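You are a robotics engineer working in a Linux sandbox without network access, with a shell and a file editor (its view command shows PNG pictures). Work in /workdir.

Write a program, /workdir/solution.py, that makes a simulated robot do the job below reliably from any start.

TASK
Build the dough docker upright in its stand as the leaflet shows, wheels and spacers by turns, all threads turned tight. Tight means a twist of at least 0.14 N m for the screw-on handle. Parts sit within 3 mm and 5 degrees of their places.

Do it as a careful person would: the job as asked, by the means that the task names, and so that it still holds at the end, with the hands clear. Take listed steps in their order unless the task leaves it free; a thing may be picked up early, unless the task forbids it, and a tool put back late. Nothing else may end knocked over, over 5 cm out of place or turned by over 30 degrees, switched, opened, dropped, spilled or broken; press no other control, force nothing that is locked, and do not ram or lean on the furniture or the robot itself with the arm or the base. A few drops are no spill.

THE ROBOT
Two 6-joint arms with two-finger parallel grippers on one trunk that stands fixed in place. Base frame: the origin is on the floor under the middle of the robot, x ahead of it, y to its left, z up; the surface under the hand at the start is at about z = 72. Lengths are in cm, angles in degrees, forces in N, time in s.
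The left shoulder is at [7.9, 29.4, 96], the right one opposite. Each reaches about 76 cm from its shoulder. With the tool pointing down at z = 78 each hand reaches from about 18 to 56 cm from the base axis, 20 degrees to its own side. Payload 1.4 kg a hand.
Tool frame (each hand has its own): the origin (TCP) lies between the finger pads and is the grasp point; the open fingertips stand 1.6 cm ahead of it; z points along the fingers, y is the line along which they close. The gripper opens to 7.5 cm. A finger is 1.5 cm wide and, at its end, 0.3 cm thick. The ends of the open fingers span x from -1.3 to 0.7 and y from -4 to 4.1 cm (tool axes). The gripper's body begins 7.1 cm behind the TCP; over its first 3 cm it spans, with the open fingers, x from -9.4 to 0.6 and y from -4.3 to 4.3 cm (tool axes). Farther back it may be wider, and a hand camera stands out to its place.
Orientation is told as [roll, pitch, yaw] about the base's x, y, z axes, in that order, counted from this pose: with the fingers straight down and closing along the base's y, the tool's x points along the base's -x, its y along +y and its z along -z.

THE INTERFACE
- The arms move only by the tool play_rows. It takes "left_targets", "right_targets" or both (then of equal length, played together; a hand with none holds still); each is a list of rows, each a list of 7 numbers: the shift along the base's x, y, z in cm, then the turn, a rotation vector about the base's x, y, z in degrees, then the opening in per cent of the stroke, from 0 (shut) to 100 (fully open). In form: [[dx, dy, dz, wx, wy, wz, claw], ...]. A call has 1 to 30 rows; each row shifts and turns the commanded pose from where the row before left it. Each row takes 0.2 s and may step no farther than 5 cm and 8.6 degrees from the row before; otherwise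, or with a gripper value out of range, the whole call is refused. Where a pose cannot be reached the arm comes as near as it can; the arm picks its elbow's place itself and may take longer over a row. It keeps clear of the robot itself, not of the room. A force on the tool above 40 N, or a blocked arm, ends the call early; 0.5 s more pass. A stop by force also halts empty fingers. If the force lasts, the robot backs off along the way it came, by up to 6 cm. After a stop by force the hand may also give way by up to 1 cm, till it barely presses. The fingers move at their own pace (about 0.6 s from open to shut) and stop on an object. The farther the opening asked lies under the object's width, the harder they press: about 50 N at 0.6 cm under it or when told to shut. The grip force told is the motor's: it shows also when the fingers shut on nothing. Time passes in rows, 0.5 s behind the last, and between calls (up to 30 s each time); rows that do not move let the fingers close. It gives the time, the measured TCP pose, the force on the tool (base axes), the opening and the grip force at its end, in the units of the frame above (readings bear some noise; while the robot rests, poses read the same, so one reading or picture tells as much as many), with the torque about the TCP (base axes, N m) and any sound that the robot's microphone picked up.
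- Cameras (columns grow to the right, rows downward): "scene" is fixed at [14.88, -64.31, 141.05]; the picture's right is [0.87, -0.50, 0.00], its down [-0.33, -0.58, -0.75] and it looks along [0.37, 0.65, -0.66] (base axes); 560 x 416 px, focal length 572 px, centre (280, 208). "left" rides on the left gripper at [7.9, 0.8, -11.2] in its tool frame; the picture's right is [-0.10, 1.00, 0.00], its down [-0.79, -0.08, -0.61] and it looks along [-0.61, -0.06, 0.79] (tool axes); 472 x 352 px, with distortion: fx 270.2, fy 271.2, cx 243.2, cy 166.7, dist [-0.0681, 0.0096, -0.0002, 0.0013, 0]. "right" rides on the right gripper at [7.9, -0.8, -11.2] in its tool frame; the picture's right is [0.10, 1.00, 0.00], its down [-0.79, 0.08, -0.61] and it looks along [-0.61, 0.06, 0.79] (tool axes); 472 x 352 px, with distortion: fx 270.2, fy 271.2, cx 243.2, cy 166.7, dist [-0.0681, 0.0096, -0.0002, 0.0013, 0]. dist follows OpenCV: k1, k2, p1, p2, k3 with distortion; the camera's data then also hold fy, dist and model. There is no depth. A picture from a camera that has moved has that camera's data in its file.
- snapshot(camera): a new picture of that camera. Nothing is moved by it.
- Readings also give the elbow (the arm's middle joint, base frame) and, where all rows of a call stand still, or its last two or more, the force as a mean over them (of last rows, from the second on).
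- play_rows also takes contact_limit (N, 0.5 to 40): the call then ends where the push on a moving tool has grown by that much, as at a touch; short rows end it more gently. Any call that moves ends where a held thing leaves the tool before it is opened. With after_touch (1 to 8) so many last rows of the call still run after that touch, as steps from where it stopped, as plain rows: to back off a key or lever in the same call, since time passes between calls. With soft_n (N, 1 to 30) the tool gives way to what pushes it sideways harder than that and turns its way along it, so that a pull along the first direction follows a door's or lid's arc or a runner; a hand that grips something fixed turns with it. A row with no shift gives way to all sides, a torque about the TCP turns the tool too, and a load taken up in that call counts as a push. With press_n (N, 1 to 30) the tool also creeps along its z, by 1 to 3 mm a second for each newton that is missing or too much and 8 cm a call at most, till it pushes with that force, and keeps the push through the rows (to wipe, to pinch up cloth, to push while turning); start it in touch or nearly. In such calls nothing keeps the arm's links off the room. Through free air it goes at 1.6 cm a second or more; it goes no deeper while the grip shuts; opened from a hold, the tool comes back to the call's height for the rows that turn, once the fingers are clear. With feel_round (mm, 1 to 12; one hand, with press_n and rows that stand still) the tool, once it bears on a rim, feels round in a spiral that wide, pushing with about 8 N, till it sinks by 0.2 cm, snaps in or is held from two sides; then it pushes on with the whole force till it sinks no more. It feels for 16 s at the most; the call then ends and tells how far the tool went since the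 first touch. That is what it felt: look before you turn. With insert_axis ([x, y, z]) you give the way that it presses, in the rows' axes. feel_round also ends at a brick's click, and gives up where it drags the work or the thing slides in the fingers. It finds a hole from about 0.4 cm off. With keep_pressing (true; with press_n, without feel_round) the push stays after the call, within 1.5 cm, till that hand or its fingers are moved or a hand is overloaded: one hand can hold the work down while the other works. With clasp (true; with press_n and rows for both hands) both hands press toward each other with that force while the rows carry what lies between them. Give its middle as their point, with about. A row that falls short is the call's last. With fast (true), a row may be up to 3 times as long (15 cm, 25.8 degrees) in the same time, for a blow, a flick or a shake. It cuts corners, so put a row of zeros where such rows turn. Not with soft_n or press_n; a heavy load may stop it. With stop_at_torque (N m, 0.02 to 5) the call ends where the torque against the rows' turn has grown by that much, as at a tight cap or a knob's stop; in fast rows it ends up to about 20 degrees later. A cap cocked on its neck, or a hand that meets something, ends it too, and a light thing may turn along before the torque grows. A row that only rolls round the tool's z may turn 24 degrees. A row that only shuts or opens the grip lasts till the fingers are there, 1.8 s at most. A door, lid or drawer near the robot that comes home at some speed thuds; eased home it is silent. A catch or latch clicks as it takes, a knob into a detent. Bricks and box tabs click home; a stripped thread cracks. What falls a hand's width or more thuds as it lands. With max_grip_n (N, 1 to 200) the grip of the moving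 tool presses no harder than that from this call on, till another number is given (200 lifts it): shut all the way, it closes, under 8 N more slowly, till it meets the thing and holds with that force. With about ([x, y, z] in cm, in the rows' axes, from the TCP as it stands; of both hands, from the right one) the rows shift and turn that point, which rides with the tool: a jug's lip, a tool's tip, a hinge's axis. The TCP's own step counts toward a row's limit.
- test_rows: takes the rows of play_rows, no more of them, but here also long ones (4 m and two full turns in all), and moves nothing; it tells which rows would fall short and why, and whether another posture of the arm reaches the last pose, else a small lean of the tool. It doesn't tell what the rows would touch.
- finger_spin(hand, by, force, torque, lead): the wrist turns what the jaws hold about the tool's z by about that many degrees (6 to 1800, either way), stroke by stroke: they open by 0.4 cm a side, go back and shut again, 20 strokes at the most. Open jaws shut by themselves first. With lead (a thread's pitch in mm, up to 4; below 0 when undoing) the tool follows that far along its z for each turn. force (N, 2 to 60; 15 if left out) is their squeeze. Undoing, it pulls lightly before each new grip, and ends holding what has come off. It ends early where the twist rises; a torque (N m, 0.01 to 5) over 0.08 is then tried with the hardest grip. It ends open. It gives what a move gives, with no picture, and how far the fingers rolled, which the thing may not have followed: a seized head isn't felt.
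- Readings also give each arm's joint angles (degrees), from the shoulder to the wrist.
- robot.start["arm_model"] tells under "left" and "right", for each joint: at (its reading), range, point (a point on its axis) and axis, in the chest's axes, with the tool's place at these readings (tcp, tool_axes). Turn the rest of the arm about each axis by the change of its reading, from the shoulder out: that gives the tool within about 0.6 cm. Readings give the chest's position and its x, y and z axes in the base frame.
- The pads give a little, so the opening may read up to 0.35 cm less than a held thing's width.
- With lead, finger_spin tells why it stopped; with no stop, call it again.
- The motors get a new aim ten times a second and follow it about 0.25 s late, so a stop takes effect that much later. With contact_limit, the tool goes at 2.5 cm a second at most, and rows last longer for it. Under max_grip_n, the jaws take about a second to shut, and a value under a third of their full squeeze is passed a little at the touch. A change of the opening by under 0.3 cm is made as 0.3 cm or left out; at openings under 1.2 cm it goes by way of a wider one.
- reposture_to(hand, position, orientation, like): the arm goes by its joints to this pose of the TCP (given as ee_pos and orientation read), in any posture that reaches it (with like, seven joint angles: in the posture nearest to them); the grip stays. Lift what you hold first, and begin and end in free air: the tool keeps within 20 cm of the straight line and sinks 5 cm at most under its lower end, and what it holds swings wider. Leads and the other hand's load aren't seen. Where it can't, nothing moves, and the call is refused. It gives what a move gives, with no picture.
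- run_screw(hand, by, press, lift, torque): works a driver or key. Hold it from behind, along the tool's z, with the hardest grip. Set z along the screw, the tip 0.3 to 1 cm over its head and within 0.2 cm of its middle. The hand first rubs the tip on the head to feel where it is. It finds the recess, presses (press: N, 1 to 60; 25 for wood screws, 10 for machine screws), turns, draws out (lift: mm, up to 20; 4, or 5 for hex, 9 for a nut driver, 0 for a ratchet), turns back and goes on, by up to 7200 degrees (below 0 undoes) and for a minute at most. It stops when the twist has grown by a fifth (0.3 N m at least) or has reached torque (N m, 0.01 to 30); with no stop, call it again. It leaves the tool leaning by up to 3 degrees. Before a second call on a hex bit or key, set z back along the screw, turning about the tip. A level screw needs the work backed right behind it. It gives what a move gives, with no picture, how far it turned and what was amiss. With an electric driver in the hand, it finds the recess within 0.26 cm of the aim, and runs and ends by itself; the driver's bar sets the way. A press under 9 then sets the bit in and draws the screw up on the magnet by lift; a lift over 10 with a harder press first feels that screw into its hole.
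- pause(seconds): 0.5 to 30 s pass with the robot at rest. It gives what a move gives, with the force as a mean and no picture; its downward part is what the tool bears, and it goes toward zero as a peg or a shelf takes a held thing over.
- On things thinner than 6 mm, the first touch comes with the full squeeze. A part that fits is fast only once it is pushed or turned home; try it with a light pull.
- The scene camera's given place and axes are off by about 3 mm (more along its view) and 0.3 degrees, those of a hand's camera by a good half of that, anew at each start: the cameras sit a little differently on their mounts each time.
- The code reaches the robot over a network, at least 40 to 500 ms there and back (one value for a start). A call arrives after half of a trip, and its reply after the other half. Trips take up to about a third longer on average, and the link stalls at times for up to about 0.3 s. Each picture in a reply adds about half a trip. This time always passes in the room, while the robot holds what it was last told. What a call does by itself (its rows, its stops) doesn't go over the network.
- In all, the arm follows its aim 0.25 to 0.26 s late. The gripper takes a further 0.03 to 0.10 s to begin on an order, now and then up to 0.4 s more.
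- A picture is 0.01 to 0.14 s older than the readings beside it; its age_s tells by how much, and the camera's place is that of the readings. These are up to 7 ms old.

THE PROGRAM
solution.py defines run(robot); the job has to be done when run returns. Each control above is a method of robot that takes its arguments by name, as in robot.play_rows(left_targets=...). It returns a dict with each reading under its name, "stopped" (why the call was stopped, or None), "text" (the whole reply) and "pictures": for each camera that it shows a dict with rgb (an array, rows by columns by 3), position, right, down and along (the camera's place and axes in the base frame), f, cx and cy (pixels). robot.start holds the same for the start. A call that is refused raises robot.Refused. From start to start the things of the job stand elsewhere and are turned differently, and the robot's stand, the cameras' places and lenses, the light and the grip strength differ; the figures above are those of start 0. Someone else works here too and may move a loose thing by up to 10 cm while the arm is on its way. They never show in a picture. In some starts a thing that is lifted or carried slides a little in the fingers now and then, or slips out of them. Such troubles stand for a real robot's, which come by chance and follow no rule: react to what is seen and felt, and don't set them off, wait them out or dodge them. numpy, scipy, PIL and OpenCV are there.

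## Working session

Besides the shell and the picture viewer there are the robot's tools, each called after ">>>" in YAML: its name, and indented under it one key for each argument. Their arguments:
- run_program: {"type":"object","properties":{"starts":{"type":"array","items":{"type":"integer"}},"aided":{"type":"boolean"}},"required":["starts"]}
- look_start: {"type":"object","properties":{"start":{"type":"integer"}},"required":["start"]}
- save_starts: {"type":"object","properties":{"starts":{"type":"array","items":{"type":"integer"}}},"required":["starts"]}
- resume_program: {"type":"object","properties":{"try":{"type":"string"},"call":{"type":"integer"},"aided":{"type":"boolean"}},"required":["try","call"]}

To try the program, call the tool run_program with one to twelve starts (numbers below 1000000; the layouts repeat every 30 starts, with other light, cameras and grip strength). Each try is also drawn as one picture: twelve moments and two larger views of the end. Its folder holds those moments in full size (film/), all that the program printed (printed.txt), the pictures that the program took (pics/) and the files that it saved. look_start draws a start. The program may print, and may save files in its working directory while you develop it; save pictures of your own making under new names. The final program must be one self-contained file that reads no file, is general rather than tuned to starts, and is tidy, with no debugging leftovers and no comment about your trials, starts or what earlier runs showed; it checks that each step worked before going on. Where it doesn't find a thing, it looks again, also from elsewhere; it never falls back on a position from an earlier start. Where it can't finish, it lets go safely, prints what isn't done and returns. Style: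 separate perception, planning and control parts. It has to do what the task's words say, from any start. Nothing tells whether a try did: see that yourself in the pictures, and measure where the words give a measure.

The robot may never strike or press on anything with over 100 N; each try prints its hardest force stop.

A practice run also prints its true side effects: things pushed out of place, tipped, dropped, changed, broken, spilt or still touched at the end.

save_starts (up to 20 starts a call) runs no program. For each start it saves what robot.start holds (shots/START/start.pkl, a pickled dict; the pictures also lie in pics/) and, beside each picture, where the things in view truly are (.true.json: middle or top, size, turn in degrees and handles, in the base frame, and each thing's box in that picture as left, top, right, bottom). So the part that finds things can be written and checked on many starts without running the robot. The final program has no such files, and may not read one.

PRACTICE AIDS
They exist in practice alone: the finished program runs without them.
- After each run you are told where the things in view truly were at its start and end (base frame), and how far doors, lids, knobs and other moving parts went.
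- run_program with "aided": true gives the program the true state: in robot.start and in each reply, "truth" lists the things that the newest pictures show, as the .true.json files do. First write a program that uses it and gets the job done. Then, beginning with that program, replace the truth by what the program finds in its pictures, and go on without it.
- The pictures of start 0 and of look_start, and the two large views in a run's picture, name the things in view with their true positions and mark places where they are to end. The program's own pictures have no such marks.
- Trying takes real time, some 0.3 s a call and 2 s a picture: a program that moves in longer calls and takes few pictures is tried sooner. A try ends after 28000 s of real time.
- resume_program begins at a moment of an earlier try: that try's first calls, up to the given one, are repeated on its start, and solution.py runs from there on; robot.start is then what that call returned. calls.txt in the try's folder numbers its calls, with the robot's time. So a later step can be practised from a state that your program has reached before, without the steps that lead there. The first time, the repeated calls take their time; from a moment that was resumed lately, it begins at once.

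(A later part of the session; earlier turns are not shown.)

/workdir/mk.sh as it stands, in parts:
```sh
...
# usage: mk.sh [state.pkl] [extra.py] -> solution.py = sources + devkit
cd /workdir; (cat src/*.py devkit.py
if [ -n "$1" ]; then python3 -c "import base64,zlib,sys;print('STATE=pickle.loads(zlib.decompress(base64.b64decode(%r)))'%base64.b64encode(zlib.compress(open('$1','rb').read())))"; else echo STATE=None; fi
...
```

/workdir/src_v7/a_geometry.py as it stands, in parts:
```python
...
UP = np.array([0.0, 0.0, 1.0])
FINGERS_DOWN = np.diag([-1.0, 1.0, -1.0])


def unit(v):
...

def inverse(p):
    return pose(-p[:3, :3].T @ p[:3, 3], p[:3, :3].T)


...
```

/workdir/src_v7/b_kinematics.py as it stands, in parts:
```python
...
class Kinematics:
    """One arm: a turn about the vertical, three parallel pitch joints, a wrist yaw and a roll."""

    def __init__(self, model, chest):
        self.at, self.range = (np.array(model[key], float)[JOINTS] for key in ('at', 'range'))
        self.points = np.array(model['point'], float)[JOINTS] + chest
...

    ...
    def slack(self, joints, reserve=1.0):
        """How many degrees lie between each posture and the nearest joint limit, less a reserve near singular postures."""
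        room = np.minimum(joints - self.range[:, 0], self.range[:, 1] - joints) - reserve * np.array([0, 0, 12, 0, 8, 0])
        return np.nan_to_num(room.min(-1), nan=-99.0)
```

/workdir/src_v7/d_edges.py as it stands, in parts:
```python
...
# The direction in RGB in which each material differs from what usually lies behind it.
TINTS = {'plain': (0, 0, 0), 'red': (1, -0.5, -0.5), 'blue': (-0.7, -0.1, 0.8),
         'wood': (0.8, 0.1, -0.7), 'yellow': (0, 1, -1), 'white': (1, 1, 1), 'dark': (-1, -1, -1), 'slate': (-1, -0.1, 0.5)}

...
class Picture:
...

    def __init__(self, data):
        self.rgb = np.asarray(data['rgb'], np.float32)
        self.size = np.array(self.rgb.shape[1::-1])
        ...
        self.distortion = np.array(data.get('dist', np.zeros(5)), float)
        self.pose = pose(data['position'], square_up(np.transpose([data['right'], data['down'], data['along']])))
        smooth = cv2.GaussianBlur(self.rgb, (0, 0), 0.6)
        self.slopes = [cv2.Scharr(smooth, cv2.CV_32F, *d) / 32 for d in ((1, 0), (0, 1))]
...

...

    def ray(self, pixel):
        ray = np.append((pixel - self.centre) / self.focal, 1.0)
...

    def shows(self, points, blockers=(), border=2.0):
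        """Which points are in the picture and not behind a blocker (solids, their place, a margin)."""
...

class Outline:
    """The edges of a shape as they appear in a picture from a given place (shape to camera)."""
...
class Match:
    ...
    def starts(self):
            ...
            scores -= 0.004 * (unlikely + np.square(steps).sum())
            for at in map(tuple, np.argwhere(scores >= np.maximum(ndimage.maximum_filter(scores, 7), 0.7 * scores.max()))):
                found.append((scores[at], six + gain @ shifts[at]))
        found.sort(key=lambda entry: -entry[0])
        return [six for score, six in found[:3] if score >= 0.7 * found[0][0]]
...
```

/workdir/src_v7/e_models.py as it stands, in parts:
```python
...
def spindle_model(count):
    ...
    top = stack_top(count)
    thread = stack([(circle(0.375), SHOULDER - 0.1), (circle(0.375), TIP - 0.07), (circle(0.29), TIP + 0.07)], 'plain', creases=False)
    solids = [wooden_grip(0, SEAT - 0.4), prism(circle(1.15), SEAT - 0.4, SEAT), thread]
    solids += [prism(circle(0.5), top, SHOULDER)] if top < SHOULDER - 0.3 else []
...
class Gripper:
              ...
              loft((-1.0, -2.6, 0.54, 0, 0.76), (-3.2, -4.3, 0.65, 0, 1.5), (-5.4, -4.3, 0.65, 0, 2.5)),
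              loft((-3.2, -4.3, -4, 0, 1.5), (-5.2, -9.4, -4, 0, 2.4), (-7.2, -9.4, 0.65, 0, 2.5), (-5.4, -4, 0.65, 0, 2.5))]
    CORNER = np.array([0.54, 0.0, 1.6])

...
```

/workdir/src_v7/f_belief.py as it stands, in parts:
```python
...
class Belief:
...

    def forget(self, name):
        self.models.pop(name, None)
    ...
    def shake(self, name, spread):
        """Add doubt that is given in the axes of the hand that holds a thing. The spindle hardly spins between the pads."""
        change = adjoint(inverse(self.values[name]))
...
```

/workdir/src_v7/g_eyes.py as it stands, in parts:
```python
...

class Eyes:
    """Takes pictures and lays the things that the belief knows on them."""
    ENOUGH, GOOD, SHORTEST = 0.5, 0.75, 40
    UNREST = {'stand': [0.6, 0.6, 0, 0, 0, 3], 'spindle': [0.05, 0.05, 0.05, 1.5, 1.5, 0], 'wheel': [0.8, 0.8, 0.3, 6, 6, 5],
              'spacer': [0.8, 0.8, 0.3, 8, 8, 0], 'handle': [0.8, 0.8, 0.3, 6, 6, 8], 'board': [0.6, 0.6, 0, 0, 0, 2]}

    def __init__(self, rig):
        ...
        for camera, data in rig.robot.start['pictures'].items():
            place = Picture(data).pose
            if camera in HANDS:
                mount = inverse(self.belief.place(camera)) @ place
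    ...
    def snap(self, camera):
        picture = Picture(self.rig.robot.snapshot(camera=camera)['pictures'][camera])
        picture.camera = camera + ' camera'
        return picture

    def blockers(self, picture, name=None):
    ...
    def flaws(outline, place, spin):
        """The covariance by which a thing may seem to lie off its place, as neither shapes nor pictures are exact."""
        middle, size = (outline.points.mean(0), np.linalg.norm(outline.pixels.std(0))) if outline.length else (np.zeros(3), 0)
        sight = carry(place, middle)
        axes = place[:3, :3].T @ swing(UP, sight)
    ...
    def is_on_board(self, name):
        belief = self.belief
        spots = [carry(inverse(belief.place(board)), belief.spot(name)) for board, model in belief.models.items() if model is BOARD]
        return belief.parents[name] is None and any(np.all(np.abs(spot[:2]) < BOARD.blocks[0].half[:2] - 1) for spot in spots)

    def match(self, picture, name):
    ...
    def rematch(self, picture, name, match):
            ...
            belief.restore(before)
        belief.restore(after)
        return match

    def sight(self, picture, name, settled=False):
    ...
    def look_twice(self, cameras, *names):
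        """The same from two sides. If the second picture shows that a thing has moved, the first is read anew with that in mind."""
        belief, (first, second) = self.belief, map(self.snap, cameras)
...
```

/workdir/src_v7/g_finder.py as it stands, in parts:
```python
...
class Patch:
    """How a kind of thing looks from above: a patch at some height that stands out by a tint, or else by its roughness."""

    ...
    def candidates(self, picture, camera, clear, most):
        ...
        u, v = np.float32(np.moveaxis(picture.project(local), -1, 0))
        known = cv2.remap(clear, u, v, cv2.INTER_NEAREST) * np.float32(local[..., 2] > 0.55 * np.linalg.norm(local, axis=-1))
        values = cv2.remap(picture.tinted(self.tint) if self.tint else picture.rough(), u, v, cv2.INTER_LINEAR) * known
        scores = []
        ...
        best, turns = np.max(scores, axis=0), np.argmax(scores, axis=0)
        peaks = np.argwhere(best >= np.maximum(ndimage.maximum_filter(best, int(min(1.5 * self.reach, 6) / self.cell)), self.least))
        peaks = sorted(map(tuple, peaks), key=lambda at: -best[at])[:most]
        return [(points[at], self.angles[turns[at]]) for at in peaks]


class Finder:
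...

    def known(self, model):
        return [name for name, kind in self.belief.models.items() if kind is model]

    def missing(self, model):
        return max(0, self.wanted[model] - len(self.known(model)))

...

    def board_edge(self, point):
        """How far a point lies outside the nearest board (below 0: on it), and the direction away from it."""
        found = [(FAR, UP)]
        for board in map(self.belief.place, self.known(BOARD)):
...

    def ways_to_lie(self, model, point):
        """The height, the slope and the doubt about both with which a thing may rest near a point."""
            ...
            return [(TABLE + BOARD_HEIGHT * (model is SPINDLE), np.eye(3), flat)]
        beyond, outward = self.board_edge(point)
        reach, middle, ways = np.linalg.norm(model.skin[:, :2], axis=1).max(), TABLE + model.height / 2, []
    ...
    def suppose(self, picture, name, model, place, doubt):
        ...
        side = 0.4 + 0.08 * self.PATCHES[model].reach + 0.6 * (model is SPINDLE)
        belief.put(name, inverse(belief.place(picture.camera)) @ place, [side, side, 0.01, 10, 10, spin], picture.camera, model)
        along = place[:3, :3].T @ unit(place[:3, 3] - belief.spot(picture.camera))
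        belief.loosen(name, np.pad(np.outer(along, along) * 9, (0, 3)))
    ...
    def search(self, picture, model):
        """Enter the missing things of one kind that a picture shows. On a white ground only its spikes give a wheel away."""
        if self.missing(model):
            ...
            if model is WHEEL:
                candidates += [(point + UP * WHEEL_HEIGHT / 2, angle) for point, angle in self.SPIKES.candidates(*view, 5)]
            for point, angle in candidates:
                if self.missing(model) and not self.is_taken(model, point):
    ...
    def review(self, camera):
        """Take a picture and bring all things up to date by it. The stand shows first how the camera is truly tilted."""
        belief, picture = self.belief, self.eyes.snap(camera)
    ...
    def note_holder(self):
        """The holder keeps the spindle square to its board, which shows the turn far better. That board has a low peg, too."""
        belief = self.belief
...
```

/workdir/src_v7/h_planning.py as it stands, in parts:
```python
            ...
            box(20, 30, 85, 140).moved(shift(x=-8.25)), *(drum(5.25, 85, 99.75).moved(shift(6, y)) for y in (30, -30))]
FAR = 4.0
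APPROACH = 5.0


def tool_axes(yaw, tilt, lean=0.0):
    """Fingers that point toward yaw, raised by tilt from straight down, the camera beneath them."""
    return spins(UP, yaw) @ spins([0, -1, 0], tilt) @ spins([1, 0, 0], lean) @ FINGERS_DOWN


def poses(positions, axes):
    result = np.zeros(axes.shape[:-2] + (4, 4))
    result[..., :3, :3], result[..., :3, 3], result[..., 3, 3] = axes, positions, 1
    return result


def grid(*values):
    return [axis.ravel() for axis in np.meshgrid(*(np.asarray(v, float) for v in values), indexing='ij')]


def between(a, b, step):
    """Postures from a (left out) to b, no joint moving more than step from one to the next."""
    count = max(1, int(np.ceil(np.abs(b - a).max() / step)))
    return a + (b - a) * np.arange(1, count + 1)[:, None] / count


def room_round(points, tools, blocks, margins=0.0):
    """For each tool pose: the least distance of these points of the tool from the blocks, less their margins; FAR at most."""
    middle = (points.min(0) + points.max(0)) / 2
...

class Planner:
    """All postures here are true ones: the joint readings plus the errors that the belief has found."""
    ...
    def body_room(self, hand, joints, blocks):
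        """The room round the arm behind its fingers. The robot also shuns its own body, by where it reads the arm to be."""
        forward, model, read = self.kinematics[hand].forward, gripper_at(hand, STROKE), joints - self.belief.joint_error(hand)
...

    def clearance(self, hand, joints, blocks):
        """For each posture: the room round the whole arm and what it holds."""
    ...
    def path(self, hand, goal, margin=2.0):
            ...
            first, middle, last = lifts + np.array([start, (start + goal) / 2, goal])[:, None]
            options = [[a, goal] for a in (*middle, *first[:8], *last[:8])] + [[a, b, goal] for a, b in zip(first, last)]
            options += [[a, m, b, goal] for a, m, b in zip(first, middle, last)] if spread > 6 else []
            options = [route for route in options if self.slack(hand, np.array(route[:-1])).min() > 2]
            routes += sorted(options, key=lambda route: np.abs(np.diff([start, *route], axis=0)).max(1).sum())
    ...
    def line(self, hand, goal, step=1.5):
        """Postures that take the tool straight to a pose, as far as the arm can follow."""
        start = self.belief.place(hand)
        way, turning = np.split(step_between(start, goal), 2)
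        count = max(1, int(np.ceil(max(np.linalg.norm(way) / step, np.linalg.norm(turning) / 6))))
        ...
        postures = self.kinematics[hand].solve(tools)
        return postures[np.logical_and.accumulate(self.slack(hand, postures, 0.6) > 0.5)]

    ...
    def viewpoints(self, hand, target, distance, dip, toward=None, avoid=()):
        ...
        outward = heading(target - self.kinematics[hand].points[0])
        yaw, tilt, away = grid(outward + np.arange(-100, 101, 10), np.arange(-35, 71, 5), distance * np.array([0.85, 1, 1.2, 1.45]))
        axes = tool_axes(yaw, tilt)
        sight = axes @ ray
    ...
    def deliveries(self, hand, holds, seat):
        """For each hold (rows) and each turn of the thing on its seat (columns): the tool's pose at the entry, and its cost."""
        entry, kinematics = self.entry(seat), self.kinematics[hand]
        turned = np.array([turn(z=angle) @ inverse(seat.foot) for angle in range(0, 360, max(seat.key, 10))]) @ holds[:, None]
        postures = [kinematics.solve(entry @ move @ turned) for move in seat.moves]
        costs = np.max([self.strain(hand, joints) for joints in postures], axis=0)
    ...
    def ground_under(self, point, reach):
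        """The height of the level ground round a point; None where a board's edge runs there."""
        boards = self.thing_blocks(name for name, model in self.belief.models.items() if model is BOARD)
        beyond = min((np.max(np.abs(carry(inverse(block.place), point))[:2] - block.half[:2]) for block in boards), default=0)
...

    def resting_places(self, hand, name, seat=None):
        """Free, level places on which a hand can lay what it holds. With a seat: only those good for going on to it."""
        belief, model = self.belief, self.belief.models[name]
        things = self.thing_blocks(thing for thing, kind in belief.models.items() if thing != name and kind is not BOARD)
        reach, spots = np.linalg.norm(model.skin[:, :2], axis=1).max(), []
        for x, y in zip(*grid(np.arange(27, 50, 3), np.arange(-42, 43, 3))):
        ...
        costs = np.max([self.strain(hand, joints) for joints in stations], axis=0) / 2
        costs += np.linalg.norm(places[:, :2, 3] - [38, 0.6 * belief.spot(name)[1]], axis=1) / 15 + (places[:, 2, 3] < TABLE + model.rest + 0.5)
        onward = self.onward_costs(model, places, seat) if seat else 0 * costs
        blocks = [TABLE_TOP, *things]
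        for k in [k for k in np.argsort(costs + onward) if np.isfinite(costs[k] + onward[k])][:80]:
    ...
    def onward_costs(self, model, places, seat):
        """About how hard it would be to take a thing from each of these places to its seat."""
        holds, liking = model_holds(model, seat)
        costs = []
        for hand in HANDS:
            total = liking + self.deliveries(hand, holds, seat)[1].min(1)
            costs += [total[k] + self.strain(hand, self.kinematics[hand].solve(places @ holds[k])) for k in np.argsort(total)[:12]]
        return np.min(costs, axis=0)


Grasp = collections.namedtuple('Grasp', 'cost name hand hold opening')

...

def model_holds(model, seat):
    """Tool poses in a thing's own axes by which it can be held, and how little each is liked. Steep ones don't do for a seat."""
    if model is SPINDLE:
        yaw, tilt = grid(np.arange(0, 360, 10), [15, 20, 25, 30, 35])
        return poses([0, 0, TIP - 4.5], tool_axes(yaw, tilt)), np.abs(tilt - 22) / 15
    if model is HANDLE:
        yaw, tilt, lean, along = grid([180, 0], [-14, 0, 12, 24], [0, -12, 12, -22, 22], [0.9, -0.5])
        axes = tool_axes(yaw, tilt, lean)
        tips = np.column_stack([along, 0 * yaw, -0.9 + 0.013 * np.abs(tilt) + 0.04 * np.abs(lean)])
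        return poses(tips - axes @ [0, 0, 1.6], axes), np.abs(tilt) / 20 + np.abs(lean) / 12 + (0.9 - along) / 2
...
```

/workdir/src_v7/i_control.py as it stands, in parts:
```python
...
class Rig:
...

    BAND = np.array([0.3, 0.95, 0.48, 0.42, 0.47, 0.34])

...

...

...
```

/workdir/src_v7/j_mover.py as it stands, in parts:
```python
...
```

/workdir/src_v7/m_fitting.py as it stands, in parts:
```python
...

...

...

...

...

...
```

```bash
cd /workdir && cat > tidy1.py <<'E'
from ed import *
sub('b_','''        """How many degrees lie between each posture and the nearest joint limit, less a reserve near singular postures."""
        room = np.minimum(joints - self.range[:, 0], self.range[:, 1] - joints) - reserve * np.array([0, 0, 12, 0, 8, 0])
        return np.nan_to_num(room.min(-1), nan=-99.0)''','''        """The degrees between each posture and the nearest joint limit, less a reserve near singular postures."""
        room = np.minimum(joints - self.range[:, 0], self.range[:, 1] - joints) - reserve * self.RESERVE
        return np.nan_to_num(room.min(-1), nan=-99.0)''')
sub('b_','''a wrist yaw and a roll."""
''','''a wrist yaw and a roll."""

    RESERVE = np.array([0, 0, 12, 0, 8, 0])
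''')
sub('d_',''''blue': (-0.7, -0.1, 0.8),
         'wood': (0.8, 0.1, -0.7), 'yellow\'''',''''blue': (-0.7, -0.1, 0.8), 'wood': (0.8, 0.1, -0.7),
         'yellow\'''')
cut('d_','    def ray(self','    def shows(','')
sub('d_','''            for at in map(tuple, np.argwhere(scores >= np.maximum(ndimage.maximum_filter(scores, 7), 0.7 * scores.max()))):
                found.append((scores[at], six + gain @ shifts[at]))
''','''            found += [(scores[at], six + gain @ shifts[at]) for at in peaks(scores, 7, 0.7 * scores.max())]
''')
sub('d_','''class Outline:''','''def peaks(scores, width, least):
    """The places in an image of scores that are the best within width, and no lower than least."""
    return [tuple(at) for at in np.argwhere(scores >= np.maximum(ndimage.maximum_filter(scores, width), least))]


class Outline:''')
sub('d_','''        self.pose = pose(data['position'], square_up(np.transpose([data['right'], data['down'], data['along']])))
''','')
sub('d_','''    def __init__(self, data):
        self.rgb = np.asarray(data['rgb'], np.float32)''','''    def __init__(self, camera, data):
        self.camera, self.rgb = camera, np.asarray(data['rgb'], np.float32)''')
sub('g_eyes','''            place = Picture(data).pose
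''','''            place = pose(data['position'], square_up(np.transpose([data['right'], data['down'], data['along']])))
''')
sub('g_eyes','''        picture = Picture(self.rig.robot.snapshot(camera=camera)['pictures'][camera])
        picture.camera = camera + ' camera'
        return picture
''','''        return Picture(camera + ' camera', self.rig.robot.snapshot(camera=camera)['pictures'][camera])
''')
sub('e_','''    thread = stack([(circle(0.375), SHOULDER - 0.1), (circle(0.375), TIP - 0.07), (circle(0.29), TIP + 0.07)], 'plain', creases=False)
''','''    layers = [(circle(0.375), SHOULDER - 0.1), (circle(0.375), TIP - 0.07), (circle(0.29), TIP + 0.07)]
    thread = stack(layers, creases=False)
''')
sub('e_','''(-5.2, -9.4, -4, 0, 2.4), (-7.2, -9.4, 0.65, 0, 2.5), (-5.4, -4, 0.65, 0, 2.5))]''','''(-5.2, -9.4, -4, 0, 2.4), (-7.2, -9.4, 0.65, 0, 2.5),
                   (-5.4, -4, 0.65, 0, 2.5))]''')
sub('f_','''"""Add doubt that is given in the axes of the hand that holds a thing. The spindle hardly spins between the pads."""''','''"""Add doubt, given in the axes of the hand that holds a thing. The spindle hardly spins between the pads."""''')
sub('g_eyes','''    UNREST = {'stand': [0.6, 0.6, 0, 0, 0, 3], 'spindle': [0.05, 0.05, 0.05, 1.5, 1.5, 0], 'wheel': [0.8, 0.8, 0.3, 6, 6, 5],
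              'spacer': [0.8, 0.8, 0.3, 8, 8, 0], 'handle': [0.8, 0.8, 0.3, 6, 6, 8], 'board': [0.6, 0.6, 0, 0, 0, 2]}
''','''    UNREST = {'stand': [0.6, 0.6, 0, 0, 0, 3], 'board': [0.6, 0.6, 0, 0, 0, 2],
              'spindle': [0.05, 0.05, 0.05, 1.5, 1.5, 0], 'handle': [0.8, 0.8, 0.3, 6, 6, 8],
              'wheel': [0.8, 0.8, 0.3, 6, 6, 5], 'spacer': [0.8, 0.8, 0.3, 8, 8, 0]}
''')
sub('g_eyes','''        middle, size = (outline.points.mean(0), np.linalg.norm(outline.pixels.std(0))) if outline.length else (np.zeros(3), 0)
''','''        middle = outline.points.mean(0) if outline.length else np.zeros(3)
        size = np.linalg.norm(outline.pixels.std(0)) if outline.length else 0
''')
sub('g_eyes','''        spots = [carry(inverse(belief.place(board)), belief.spot(name)) for board, model in belief.models.items() if model is BOARD]
        return belief.parents[name] is None and any(np.all(np.abs(spot[:2]) < BOARD.blocks[0].half[:2] - 1) for spot in spots)
''','''        return belief.parents[name] is None and board_edge(belief, belief.spot(name))[0] < -1
''')
sub('g_eyes','''class Eyes:''','''def board_edge(belief, point):
    """How far a point lies outside the nearest board (below 0: on it), and the direction away from it."""
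    found = [(FAR, UP)]
    for board in map(belief.place, belief.known(BOARD)):
        local = carry(inverse(board), point)[:2]
        beyond = np.abs(local) - BOARD.blocks[0].half[:2]
        found.append((beyond.max(), board[:3, beyond.argmax()] * np.sign(local[beyond.argmax()])))
    return min(found, key=lambda entry: entry[0])


class Eyes:''')
cut('g_finder','    def board_edge(','    def ways_to_lie','')
sub('g_finder','self.board_edge(point)','board_edge(self.belief, point)')
cut('g_finder','    def known(','    def missing','')
sub('f_','''    def forget(self, name):''','''    def known(self, model):
        """The names of the things of one kind."""
        return [name for name, kind in self.models.items() if kind is model]

    def forget(self, name):''')
import glob,re
for f in glob.glob('src/*.py'):
    s=open(f).read(); s=s.replace('self.finder.known(','self.belief.known(').replace('self.known(','self.belief.known('); open(f,'w').write(s)
sub('g_eyes','''"""The same from two sides. If the second picture shows that a thing has moved, the first is read anew with that in mind."""''','''"""The same from two sides. If the second picture shows that a thing has moved, the first is read anew."""''')
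sub('g_finder','''"""How a kind of thing looks from above: a patch at some height that stands out by a tint, or else by its roughness."""''','''"""How a kind of thing looks from above: a patch at some height that stands out by a tint or by its roughness."""''')
sub('g_finder','''        known = cv2.remap(clear, u, v, cv2.INTER_NEAREST) * np.float32(local[..., 2] > 0.55 * np.linalg.norm(local, axis=-1))
''','''        known = cv2.remap(clear, u, v, cv2.INTER_NEAREST) * np.float32(unit(local)[..., 2] > 0.55)
''')
sub('g_finder','''        peaks = np.argwhere(best >= np.maximum(ndimage.maximum_filter(best, int(min(1.5 * self.reach, 6) / self.cell)), self.least))
        peaks = sorted(map(tuple, peaks), key=lambda at: -best[at])[:most]
        return [(points[at], self.angles[turns[at]]) for at in peaks]
''','''        found = peaks(best, int(min(1.5 * self.reach, 6) / self.cell), self.least)
        return [(points[at], self.angles[turns[at]]) for at in sorted(found, key=lambda at: -best[at])[:most]]
''')
sub('g_finder','''        belief.put(name, inverse(belief.place(picture.camera)) @ place, [side, side, 0.01, 10, 10, spin], picture.camera, model)
''','''        as_seen = inverse(belief.place(picture.camera)) @ place
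        belief.put(name, as_seen, [side, side, 0.01, 10, 10, spin], picture.camera, model)
''')
sub('g_finder','''"""Enter the missing things of one kind that a picture shows. On a white ground only its spikes give a wheel away."""''','''"""Enter the missing things of one kind that a picture shows. On white, only its spikes give a wheel away."""''')
sub('g_finder','''                candidates += [(point + UP * WHEEL_HEIGHT / 2, angle) for point, angle in self.SPIKES.candidates(*view, 5)]
''','''                spiky = self.SPIKES.candidates(*view, 5)
                candidates += [(point + UP * WHEEL_HEIGHT / 2, angle) for point, angle in spiky]
''')
sub('g_finder','''"""Take a picture and bring all things up to date by it. The stand shows first how the camera is truly tilted."""''','''"""Take a picture and bring all things up to date by it. The stand shows first how the camera is tilted."""''')
cut('g_finder','''        """The holder keeps the spindle''',None,'''        """The holder keeps the spindle square to its board, which shows the turn better. That board has a peg, too."""
        belief = self.belief
        if not belief.known(SPINDLE) or belief.parents['spindle'] is not None:
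            return
        for board in belief.known(BOARD):
            place = belief.relative('spindle', board)[0]
            in_holder = np.linalg.norm(belief.spot('spindle') - belief.spot('holder')) < 1.5
            if in_holder and BOARD.blocks[0].distance(place[:3, 3]) < 1:
                belief.assume('spindle', board, place @ turn(z=-wrap(heading(place[:3, 0]), 90)), [99] * 5 + [0.3])
                belief.put('peg', shift(*(-np.sign(place[1, 3]) * PEG_ON_BOARD), BOARD_HEIGHT), [0.01] * 6, board, PEG)
''')
sub('g_finder','''            belief.restore(after)
        return score
''','''            belief.restore(after)
''')
sub('h_','''FAR = 4.0
''','')
sub('a_','''FINGERS_DOWN = np.diag([-1.0, 1.0, -1.0])
''','''FINGERS_DOWN = np.diag([-1.0, 1.0, -1.0])
FAR = 4.0  # Gaps wider than this are not told apart.
''')
sub('h_','''"""For each tool pose: the least distance of these points of the tool from the blocks, less their margins; FAR at most."""''','''"""For each tool pose: the least distance of these points of the tool from the blocks, less their margins."""''')
cut('h_','''        """The room round the arm behind its fingers.''','    def clearance','''        """The room round the arm behind its fingers. The robot also shuns its body, by where it reads the arm to be."""
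        forward, model = self.kinematics[hand].forward, gripper_at(hand, STROKE)
        read = joints - self.belief.joint_error(hand)
        return np.min([self.link_room(hand, joints, blocks),
                       room_round(model.body_skin, forward(joints), [*blocks, *OWN_BODY]),
                       1.5 * (self.link_room(hand, read, OWN_BODY) - 0.3),
                       1.5 * room_round(model.body_skin, forward(read), OWN_BODY, model.margins)], axis=0)

''')
sub('h_','''            options = [[a, goal] for a in (*middle, *first[:8], *last[:8])] + [[a, b, goal] for a, b in zip(first, last)]
''','''            options = [[a, goal] for a in (*middle, *first[:8], *last[:8])]
            options += [[a, b, goal] for a, b in zip(first, last)]
''')
cut('h_','''        start = self.belief.place(hand)
        way, turning''','''        return postures[np.logical''','''        postures = self.kinematics[hand].solve(poses_between(self.belief.place(hand), goal, step, 6))
''')
sub('a_','''def inverse(p):''','''def poses_between(a, b, pace, turning):
    """Poses straight from a (left out) to b, each shifted by no more than pace and turned by no more than turning."""
    way, angles = np.split(step_between(a, b), 2)
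    count = max(1, int(np.ceil(max(np.linalg.norm(way) / pace, np.linalg.norm(angles) / turning))))
    return [pose(a[:3, 3] + way * k / count, rotation(angles * k / count) @ a[:3, :3]) for k in range(1, count + 1)]


def inverse(p):''')
cut('i_','''            start, step = stations[-1], step_between''','''        for first in range(0, len(stations)''','''            stations += poses_between(stations[-1], aim, pace, 8.3)
''')
sub('h_','''        yaw, tilt, away = grid(outward + np.arange(-100, 101, 10), np.arange(-35, 71, 5), distance * np.array([0.85, 1, 1.2, 1.45]))
''','''        distances = distance * np.array([0.85, 1, 1.2, 1.45])
        yaw, tilt, away = grid(outward + np.arange(-100, 101, 10), np.arange(-35, 71, 5), distances)
''')
sub('h_','''"""For each hold (rows) and each turn of the thing on its seat (columns): the tool's pose at the entry, and its cost."""''','''"""For each hold (rows) and turn of the thing on its seat (columns): the tool's entry pose, and its cost."""''')
sub('h_','''        turned = np.array([turn(z=angle) @ inverse(seat.foot) for angle in range(0, 360, max(seat.key, 10))]) @ holds[:, None]
''','''        turns = np.array([turn(z=angle) for angle in range(0, 360, max(seat.key, 10))])
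        turned = turns @ inverse(seat.foot) @ holds[:, None]
''')
cut('h_','''        boards = self.thing_blocks(name for name, model in self.belief.models.items() if model is BOARD)''','    def resting_places','''        beyond = board_edge(self.belief, point)[0]
        if beyond < -reach:
            return TABLE + BOARD_HEIGHT
        return TABLE if beyond > reach and len(self.belief.known(BOARD)) == 2 else None

''')
sub('g_eyes','found = [(FAR, UP)]','found = [(np.inf, UP)]')
sub('h_','''        things = self.thing_blocks(thing for thing, kind in belief.models.items() if thing != name and kind is not BOARD)
''','''        things = self.thing_blocks(thing for thing in belief.models if thing not in (name, *belief.known(BOARD)))
''')
sub('h_''','''axis=1) / 15 + (places[:, 2, 3] < TABLE + model.rest + 0.5)
''','''axis=1) / 15
        costs += places[:, 2, 3] < TABLE + model.rest + 0.5
''')
sub('h_','''        holds, liking = model_holds(model, seat)
        costs = []
        for hand in HANDS:
            total = liking + self.deliveries(hand, holds, seat)[1].min(1)
            costs += [total[k] + self.strain(hand, self.kinematics[hand].solve(places @ holds[k])) for k in np.argsort(total)[:12]]
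''','''        holds, dislike = model_holds(model, seat)
        costs = []
        for hand in HANDS:
            total = dislike + self.deliveries(hand, holds, seat)[1].min(1)
            for k in np.argsort(total)[:12]:
                costs.append(total[k] + self.strain(hand, self.kinematics[hand].solve(places @ holds[k])))
''')
cut('h_','''Grasp = collections.namedtuple''','def model_holds','')
cut('h_','def model_holds',None,'')
s=open('src/h_planning.py').read().rstrip('\n')+'\n'; open('src/h_planning.py','w').write(s)
sub('h_','''APPROACH = 5.0
''','''APPROACH = 5.0
QUARTER = 90.0
DEEPEST = 6.2

Grasp = collections.namedtuple('Grasp', 'cost name hand hold opening')

# Where a thing goes: its foot enters the base at a height, turned by a multiple of key, and is led to a depth.
# The tool must be able to make the moves from the entry; with sweeps, these may come near the robot's body.
# The other hand's camera watches from a distance, looking down by dip.
Seat = collections.namedtuple('Seat', 'base entry foot key depth moves sweeps distance dip')


def ring_seat(ring):
    return Seat('spindle', TIP, shift(z=-ring.height / 2), key=1, depth=DEEPEST,
                moves=[shift(z=3.5), shift(z=-DEEPEST - 0.6)], sweeps=False, distance=19, dip=10)


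SEATS = {WHEEL: ring_seat(WHEEL), SPACER: ring_seat(SPACER),
         SPINDLE: Seat('stand', SOCKET_TOP, np.eye(4), key=90, depth=SOCKET_DEPTH,
                       moves=[shift(z=6), shift(z=-SOCKET_DEPTH)], sweeps=False, distance=22, dip=20),
         HANDLE: Seat('spindle', TIP, MOUTH, key=1, depth=1.0,
                      moves=[shift(z=3.5), turn(z=-QUARTER / 2), turn(z=-QUARTER - 5)], sweeps=True, distance=19, dip=10)}
''')
sub('h_','''class Planner:''','''def model_holds(model, seat):
    """Tool poses in a thing's own axes by which it can be held, and how much each is disliked."""
    if model is SPINDLE:
        yaw, tilt = grid(np.arange(0, 360, 10), [15, 20, 25, 30, 35])
        return poses([0, 0, TIP - 4.5], tool_axes(yaw, tilt)), np.abs(tilt - 22) / 15
    return handle_holds() if model is HANDLE else ring_holds(model, seat)


def handle_holds():
    """The handle is held across, so that it stands upright when the fingers are level."""
    yaw, tilt, lean, along = grid([180, 0], [-14, 0, 12, 24], [0, -12, 12, -22, 22], [0.9, -0.5])
    axes = tool_axes(yaw, tilt, lean)
    tips = np.column_stack([along, 0 * yaw, -0.9 + 0.013 * np.abs(tilt) + 0.04 * np.abs(lean)])
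    return poses(tips - axes @ [0, 0, 1.6], axes), np.abs(tilt) / 20 + np.abs(lean) / 12 + (0.9 - along) / 2


def ring_holds(ring, seat):
    """Steep fingers leave the spindle no room over the bore, so they do only for moving a ring about."""
    yaw, tilt, up = grid(np.arange(0, 360, 9), np.arange(17 if seat else -25, 53, 7), [0.22, 0.45])
    axes, back = tool_axes(yaw, tilt), (0.4 if ring is WHEEL else 0.15) - 0.02 * np.maximum(tilt - 31, 0)
    tips = np.where(tilt[:, None] < -5, Gripper.CORNER * [-1, 1, 1], Gripper.CORNER)
    corners = spins(UP, yaw)[:, :, 0] * -(back * (tilt > -5))[:, None] + (up - ring.height / 2)[:, None] * UP
    steep, flat = ((31 - tilt) / 12, (tilt - 31) / 7) if seat else ((10 - tilt) / 25, (tilt - 24) / 7)
    dislike = np.maximum(np.maximum(steep, flat), 0) + (up - 0.22) * 5
    return poses(corners - np.einsum('nij,nj->ni', axes, tips), axes), dislike


class Planner:''')
sub('i_','''        self.kinematics = {hand: Kinematics(robot.start['arm_model'][hand], robot.start['chest position']) for hand in HANDS}
''','''        chest = robot.start['chest position']
        self.kinematics = {hand: Kinematics(robot.start['arm_model'][hand], chest) for hand in HANDS}
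''')
sub('i_','''        position, orientation, joints = (self.reading[f'{hand}_{key}'] for key in ('ee_pos', 'orientation', 'joint angles'))
''','''        position, orientation = self.reading[hand + '_ee_pos'], self.reading[hand + '_orientation']
        joints = self.reading[hand + '_joint angles']
''')
sub('i_','''        done = self.play(hand, self.kinematics[hand].forward(np.array(commands)), travel=np.abs(steps).sum(0), **options)
''','''        aims = self.kinematics[hand].forward(np.array(commands))
        done = self.play(hand, aims, travel=np.abs(steps).sum(0), **options)
''')
cut('i_','''        for attempt in range(tries + 1):''','''            step[joints] =''','''        for _ in range(tries):
            here = carry(self.belief.place(hand), point)
            miss = target - here
            if np.linalg.norm(miss[:2]) < tolerance and abs(miss[2]) < height:
                return
            slopes, step = self.point_slopes(hand, here), np.zeros(6)
            joints = max(self.TRIPLES, key=lambda three: min(np.linalg.norm(slopes[:, three], -2), 0.13))
''')
sub('i_','''            if not self.follow(hand, self.belief.true_joints(hand) + step):
                return False
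''','''            if not self.follow(hand, self.belief.true_joints(hand) + step):
                return
''')
sub('i_','''0.47, 0.34])
''','''0.47, 0.34])
    TRIPLES = [1, 3, 4], [1, 2, 4], [0, 1, 4], [0, 1, 2]
''')
sub('i_','''        step = np.zeros(6)
        step[1] = -depth / self.point_slopes(hand, carry(self.belief.place(hand), point))[2, 1]
        return self.follow(hand, between(self.belief.true_joints(hand), self.belief.true_joints(hand) + step, 0.4), free=False, **options)
''','''        start, step = self.belief.true_joints(hand), np.zeros(6)
        step[1] = -depth / self.point_slopes(hand, carry(self.belief.place(hand), point))[2, 1]
        self.follow(hand, between(start, start + step, 0.4), free=False)
''')
sub('i_','def lower(self, hand, point, depth, **options):','def lower(self, hand, point, depth):')
sub('j_','''"""Go to the first of these postures to which there is a free path. Where the arm shies from the body, it goes on anew."""''','''"""Go to the first of these postures that has a free path. Where the arm shies from the body, plan anew."""''')
sub('j_','''        near = self.planner.clearance(hand, np.array([goal, np.where(np.isnan(below), goal, below)]), self.planner.arm_blocks(idle))
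        if near.min() > 2.5 and self.visit(hand, [goal]):
''','''        postures = np.array([goal, np.where(np.isnan(below), goal, below)])
        if self.planner.clearance(hand, postures, self.planner.arm_blocks(idle)).min() > 2.5 and self.visit(hand, [goal]):
'''.replace('''        if self.planner.clearance(hand, postures, self.planner.arm_blocks(idle)).min() > 2.5 and self.visit(hand, [goal]):''','''        room = self.planner.clearance(hand, postures, self.planner.arm_blocks(idle)).min()
        if room > 2.5 and self.visit(hand, [goal]):'''))
sub('j_','''        tools = poses(np.column_stack([x, side_of(hand) * y, z]), tool_axes(0 * x + side_of(hand) * (50 if wide else 5), 0 * x + 5))
''','''        axes = tool_axes(np.full(len(x), side_of(hand) * (50 if wide else 5)), 5)
        tools = poses(np.column_stack([x, side_of(hand) * y, z]), axes)
''')
sub('j_','''        return self.visit(hand, self.planner.free_postures(hand, tools, np.abs(y - (50 if wide else 35)) / 10 + np.abs(z - 101) / 4))
''','''        costs = np.abs(y - (50 if wide else 35)) / 10 + np.abs(z - 101) / 4
        return self.visit(hand, self.planner.free_postures(hand, tools, costs))
''')
sub('l_','''            self.belief.values[name] = pose(lying[:3, 3], swing(lying[:3, 1], [0, np.sign(lying[1, 1]), 0]) @ lying[:3, :3])
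''','''            squared = swing(lying[:3, 1], [0, np.sign(lying[1, 1]), 0])
            self.belief.values[name] = pose(lying[:3, 3], squared @ lying[:3, :3])
''')
sub('m_','''            views = self.planner.viewpoints(watcher, self.planner.entry(seat)[:3, 3], seat.distance * distance, seat.dip, toward, avoid)
''','''            entry = self.planner.entry(seat)[:3, 3]
            views = self.planner.viewpoints(watcher, entry, seat.distance * distance, seat.dip, toward, avoid)
''')
sub('m_','''    It is leant so that one corner dips into the socket, slid until that corner meets the socket's, and stood upright as it sinks.
''','''    It is leant so that one corner dips into the socket, slid until that corner meets the socket's, and stood
    upright as it sinks.
''')
sub('m_','''        return np.linalg.norm(carry(self.belief.place(self.hand), point) - carry(self.leaning(corner, gap, depth), point))
''','''        return np.linalg.norm(self.belief.spot(self.hand, point) - carry(self.leaning(corner, gap, depth), point))
''')
sub('m_','''"""Later tries go by another corner, leave more to the eyes how the foot is turned, and turn it a little either way."""''','''"""After a miss it goes by another corner, trusts the foot's turn less, and turns it a little either way."""''')
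sub('m_','''"""Enter the handle anew: held about as at first, and on a spindle that may have been pushed about with its stand."""''','''"""Enter the handle anew: held about as at first, on a spindle that may have been pushed with its stand."""''')
sub('m_','''        tools = [self.axis @ shift(z=-self.feed - press) @ turn(z=angle) @ inverse(self.axis) @ self.first for angle in angles]
''','''        sunk = self.axis @ shift(z=-self.feed - press)
        tools = [sunk @ turn(z=angle) @ inverse(self.axis) @ self.first for angle in angles]
''')
sub('m_','''        """Tells whether the handle came tight within so many strokes. Once the twist rises, a fast one would drag the stand round."""
''','''        """Tells whether the handle came tight within so many strokes.

        Once the twist rises it creeps, as a fast stroke would drag the stand round.
        """
''')
sub('m_','''                through = self.angle() < -QUARTER or self.swing_to(-QUARTER, 0.05, free=False, stop_at_torque=self.RISING)
''','''                through = (self.angle() < -QUARTER
                           or self.swing_to(-QUARTER, 0.05, free=False, stop_at_torque=self.RISING))
''')
sub('m_','''            self.mover.straight(self.hand, self.tool_at(self.offset()[2] + 0.3), free=False)
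        return False
''','''            self.mover.straight(self.hand, self.tool_at(self.offset()[2] + 0.3), free=False)
            self.touched()
            self.watch()
        return False
''')
sub('n_','''        hands = sorted(HANDS, key=lambda hand: -np.linalg.norm(self.belief.spot(hand)[:2] - self.belief.spot('stand')[:2]))
''','''        stand = self.belief.spot('stand')
        hands = sorted(HANDS, key=lambda hand: -np.linalg.norm((self.belief.spot(hand) - stand)[:2]))
''')
sub('n_','''        if 'stand' not in self.belief.models:
            self.scout.survey()
''','''        self.scout.survey()
''')
E
python3 tidy1.py; awk 'length>120{print FILENAME":"FNR": "$0}' src/*.py; grep -n "Picture(" *.py | grep -v "^old\|^solution\|^lib" | head -30; cat fake.py
```

```text
src/g_finder.py:173:         loose = [name for model in (WHEEL, SPACER) for name in self.belief.known(model) if self.belief.parents[name] is None]
src/h_planning.py:31:                       moves=[shift(z=3.5), turn(z=-QUARTER / 2), turn(z=-QUARTER - 5)], sweeps=True, distance=19, dip=10)}
cal1.py:13:    pic=Picture(p); t0=time.time()
dims.py:26:    P={(tag,c):Picture(p) for tag,r in L for c,p in r['pictures'].items()}
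fake.py:9:        self.mount={h:inverse(self.cmd[h])@Picture(self.start['pictures'][h]).pose for h in HANDS}; self.calls=self.pics=self.rows=self.strokes=0
fc.py:12:        mount=inverse(read_pose(start,h))@Picture(start['pictures'][h]).pose
fc.py:15:            pic=Picture(PICS[i]['data']); sh=finger_shape(PICS[i]['openings'][h])
fc2.py:16:        mount=inverse(read_pose(start,h))@Picture(start['pictures'][h]).pose
fc2.py:17:        pics=[Picture(start['pictures'][h])]
fc2.py:18:        if s<12: pics+=[Picture(q['data']) for q in survey(s)[0] if q['camera']==h]
ft.py:17:        pic=Picture(p['data']); pic.camera=p['camera']+' camera'; return pic
ft2.py:7:        pic=Picture(p['data']); pic.camera=p['camera']+' camera'; return pic
grip1.py:27:            pic=Picture(p); pic.tool={h:pose(last[h+'_ee_pos'],Rotation.from_euler('xyz',last[h+'_orientation'],degrees=True).as_matrix()@FINGERS_DOWN) for h in('left','right')}
rp.py:9:    rig.openings.update(p['openings']); pic=Picture({**p['data'],'rgb':cv2.imread(p['file'])[:,:,::-1]}); pic.camera=p['camera']+' camera'
st.py:20:    pl=p['places']; S=pl['spindle']; cam=inverse(pl[p['camera']+' camera']); pic=Picture(p['data'])
tidy1.py:31:sub('g_eyes','''            place = Picture(data).pose
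tidy1.py:34:sub('g_eyes','''        picture = Picture(self.rig.robot.snapshot(camera=camera)['pictures'][camera])
tidy1.py:37:''','''        return Picture(camera + ' camera', self.rig.robot.snapshot(camera=camera)['pictures'][camera])
exec(open('dbg.py').read())
import sys,traceback,os
SHIFT=float(os.environ.get('SHIFT',0))
class Fake:
    class Refused(Exception): pass
    def __init__(self,s):
        self.start=start_of(s); self.K={h:Kinematics(self.start['arm_model'][h],self.start['chest position']) for h in HANDS}
        self.cmd={h:tool_reading(self.start,h) for h in HANDS}; self.q={h:self.K[h].solve(self.cmd[h]) for h in HANDS}; self.w={h:7.5 for h in HANDS}
        self.mount={h:inverse(self.cmd[h])@Picture(self.start['pictures'][h]).pose for h in HANDS}; self.calls=self.pics=self.rows=self.strokes=0
        T=truth_of(s); self.T=[]; rng=np.random.default_rng(s)
        for n,m in(('docker stand',STAND),('docker spindle',SPINDLE),('spiked wheel board',BOARD),('docker parts board',BOARD),('spiked wheel',WHEEL),('red spacer',SPACER),('screw-on handle',HANDLE)):
            for t in T.get(n,[]):
                c=np.array(t['centre']); R=rotation([0,0,t['yaw']+90*(m is BOARD) if m is not HANDLE else rng.uniform(0,360)])
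                if m in(STAND,BOARD,SPINDLE): c[2]=72+(m is SPINDLE)
                if m is STAND and SHIFT: c[0]=np.clip(c[0]+SHIFT,24,58)
                self.T.append([m,pose(c,R),t['tilt']])
        boards=[p for m,p,_ in self.T if m is BOARD]
        for e in self.T:
            if e[0] in(WHEEL,SPACER,HANDLE):
                tilt=abs(90-e[2]) if e[0] is HANDLE else min(e[2],180-e[2])
                if tilt>2 and boards:
                    b=min(boards,key=lambda b:np.linalg.norm(b[:2,3]-e[1][:2,3])); l=carry(inverse(b),e[1][:3,3])[:2]; k=np.argmax(np.abs(l)-[16,13.5]); out=b[:3,k]*np.sign(l[k])
                    e[1]=pose(e[1][:3,3],rotation(np.cross(UP,out)*tilt)@e[1][:3,:3])
        self.short={m.kind:c-sum(e[0] is m for e in self.T) for m,c in Finder.COUNT.items() if c>sum(e[0] is m for e in self.T)}
        for m,c in Finder.COUNT.items():
            while sum(e[0] is m for e in self.T)<c and m is not BOARD:
                p=np.array([rng.uniform(25,55),rng.uniform(15,48)*(1 if m is WHEEL else -1),0])
                d=min(BOARD.blocks[0].moved(b).distance(p+[0,0,72.99]) for b in boards)
                if min(np.linalg.norm(e[1][:2,3]-p[:2]) for e in self.T if e[0] is not BOARD)>9 and (d>4 or d<0): self.T.append([m,pose(p+[0,0,72+(d<0)+m.height/2]),0])
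    def reposture_to(self,hand,position,orientation,like):
        self.cmd[hand]=self.K[hand].forward(self.q[hand]); return self.play_rows()
    def play_rows(self,stop_at_torque=None,**k):
        self.calls+=1; stopped=None; text=''
        for h in HANDS:
            rows=k.get(h+'_targets',[]); assert len(rows)<=30
            for r in rows:
                self.rows+=1; assert np.linalg.norm(r[:3])<=5 and np.linalg.norm(r[3:6])<=8.6 and 0<=r[6]<=100
                self.cmd[h]=pose(self.cmd[h][:3,3]+r[:3],rotation(r[3:6])@self.cmd[h][:3,:3]); q=self.K[h].solve(self.cmd[h])
                if np.isnan(q).any() or (q<self.K[h].range[:,0]).any() or (q>self.K[h].range[:,1]).any(): text='as far as the arm can'; print('   LIMIT',h,q); self.cmd[h]=self.K[h].forward(self.q[h]); break
                b=Rig.BAND*[1,np.linalg.norm(self.cmd[h][:2,3]-self.K[h].points[0][:2])/50,1,1,1,1]; self.q[h]=np.clip(self.q[h],q-b,q+b); self.w[h]=r[6]*.075
            if rows and self.w[h]==0:
                B=self.job.belief; p=self.K[h].forward(self.q[h])[:3,3]
                near=[(min(b.moved(B.place(n)).distance(p) for b in m.blocks)-(B.parents[n]==h)*99,m.width) for n,m in B.models.items() if m.width]
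                self.w[h]=min(near)[1]-.08
        if stop_at_torque:
            self.strokes+=1
            if self.strokes>24: stopped='the torque grew'; self.cmd={h:self.K[h].forward(self.q[h]) for h in HANDS}
        r=dict(stopped=stopped,text=text,time_s=self.rows*.2+self.calls*.7)
        for h in HANDS:
            T=self.K[h].forward(self.q[h]); r[h+'_ee_pos']=T[:3,3]; r[h+'_orientation']=Rotation.from_matrix(T[:3,:3]@FINGERS_DOWN.T).as_euler('xyz',degrees=True); r[h+'_width']=self.w[h]
            r[h+'_joint angles']=np.insert(self.q[h],2,0); r[h+'_wrist_torque']=[0,0,.6*(self.strokes>24)]
        return r
    def snapshot(self,camera):
        self.pics+=1; d=dict(self.start['pictures'][camera])
        if camera in HANDS:
            C=self.K[camera].forward(self.q[camera])@self.mount[camera]; d.update(position=C[:3,3],right=C[:3,0],down=C[:3,1],along=C[:3,2])
        return dict(pictures={camera:d})
def outline(eyes,picture,name):
    return Outline(picture,eyes.belief.models[name].shape,eyes.belief.relative(name,picture.camera)[0],eyes.blockers(picture,name))
def sight(self,picture,name,settled=False):
    if name in HANDS: return Sighting(True,False,False)
    o=outline(self,picture,name); return Sighting(o.length>40,False,False)
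Eyes.sight=sight
def search(self,picture,model):
    B=self.belief
    for e in list(self.eyes.rig.robot.T):
        if e[0] is model and self.missing(model):
            name=next(n for n in([model.kind] if self.COUNT[model]==1 else [f'{model.kind} {k}' for k in range(5)]) if n not in B.models)
            B.put(name,e[1],[.01]*6,None,model); o=outline(self.eyes,picture,name)
            if o.share>(.3 if model is SPINDLE else .6) and o.length>50:
                self.eyes.rig.robot.T=[x for x in self.eyes.rig.robot.T if x is not e]
                if model is SPINDLE: B.put('holder',e[1],[.01]*6,None,HOLDER)
            else: B.forget(name)
Finder.check_ends=lambda *a:0; Finder.search=search; Belief.doubt=lambda *a:np.zeros(6)
def wrap_note(cls,name,fn):
    f=getattr(cls,name)
    def g(self,*a,**k):
        r=f(self,*a,**k); fn(self,r,*a); return r
    setattr(cls,name,g)
OUT=[]
wrap_note(Picker,'pick',lambda self,r,*a:OUT.append('%s:%s%.1f'%(r.name[:3],r.hand[0],r.cost)))
wrap_note(Picker,'lay_down',lambda self,r,*a:OUT.append('LAY'))
wrap_note(Scout,'survey',lambda self,r,*a:OUT.append('S%d'%self.rig.robot.pics))
wrap_note(Mover,'visit',lambda self,r,*a:r or OUT.append('!'+sys._getframe(2).f_code.co_name))
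if __name__=='__main__':
  for s in map(int,sys.argv[1:]):
    t=time.time(); r=Fake(s); job=r.job=Job(r); OUT.clear()
    try: job.build(); job.let_go()
    except Setback as e: print('NOT DONE',e)
    except Exception: traceback.print_exc()
    print(s,*OUT,'calls',r.calls,'pics',r.pics,'t %d'%(r.rows*.2+r.calls*.7),'%.0fs'%(time.time()-t),flush=True)
```

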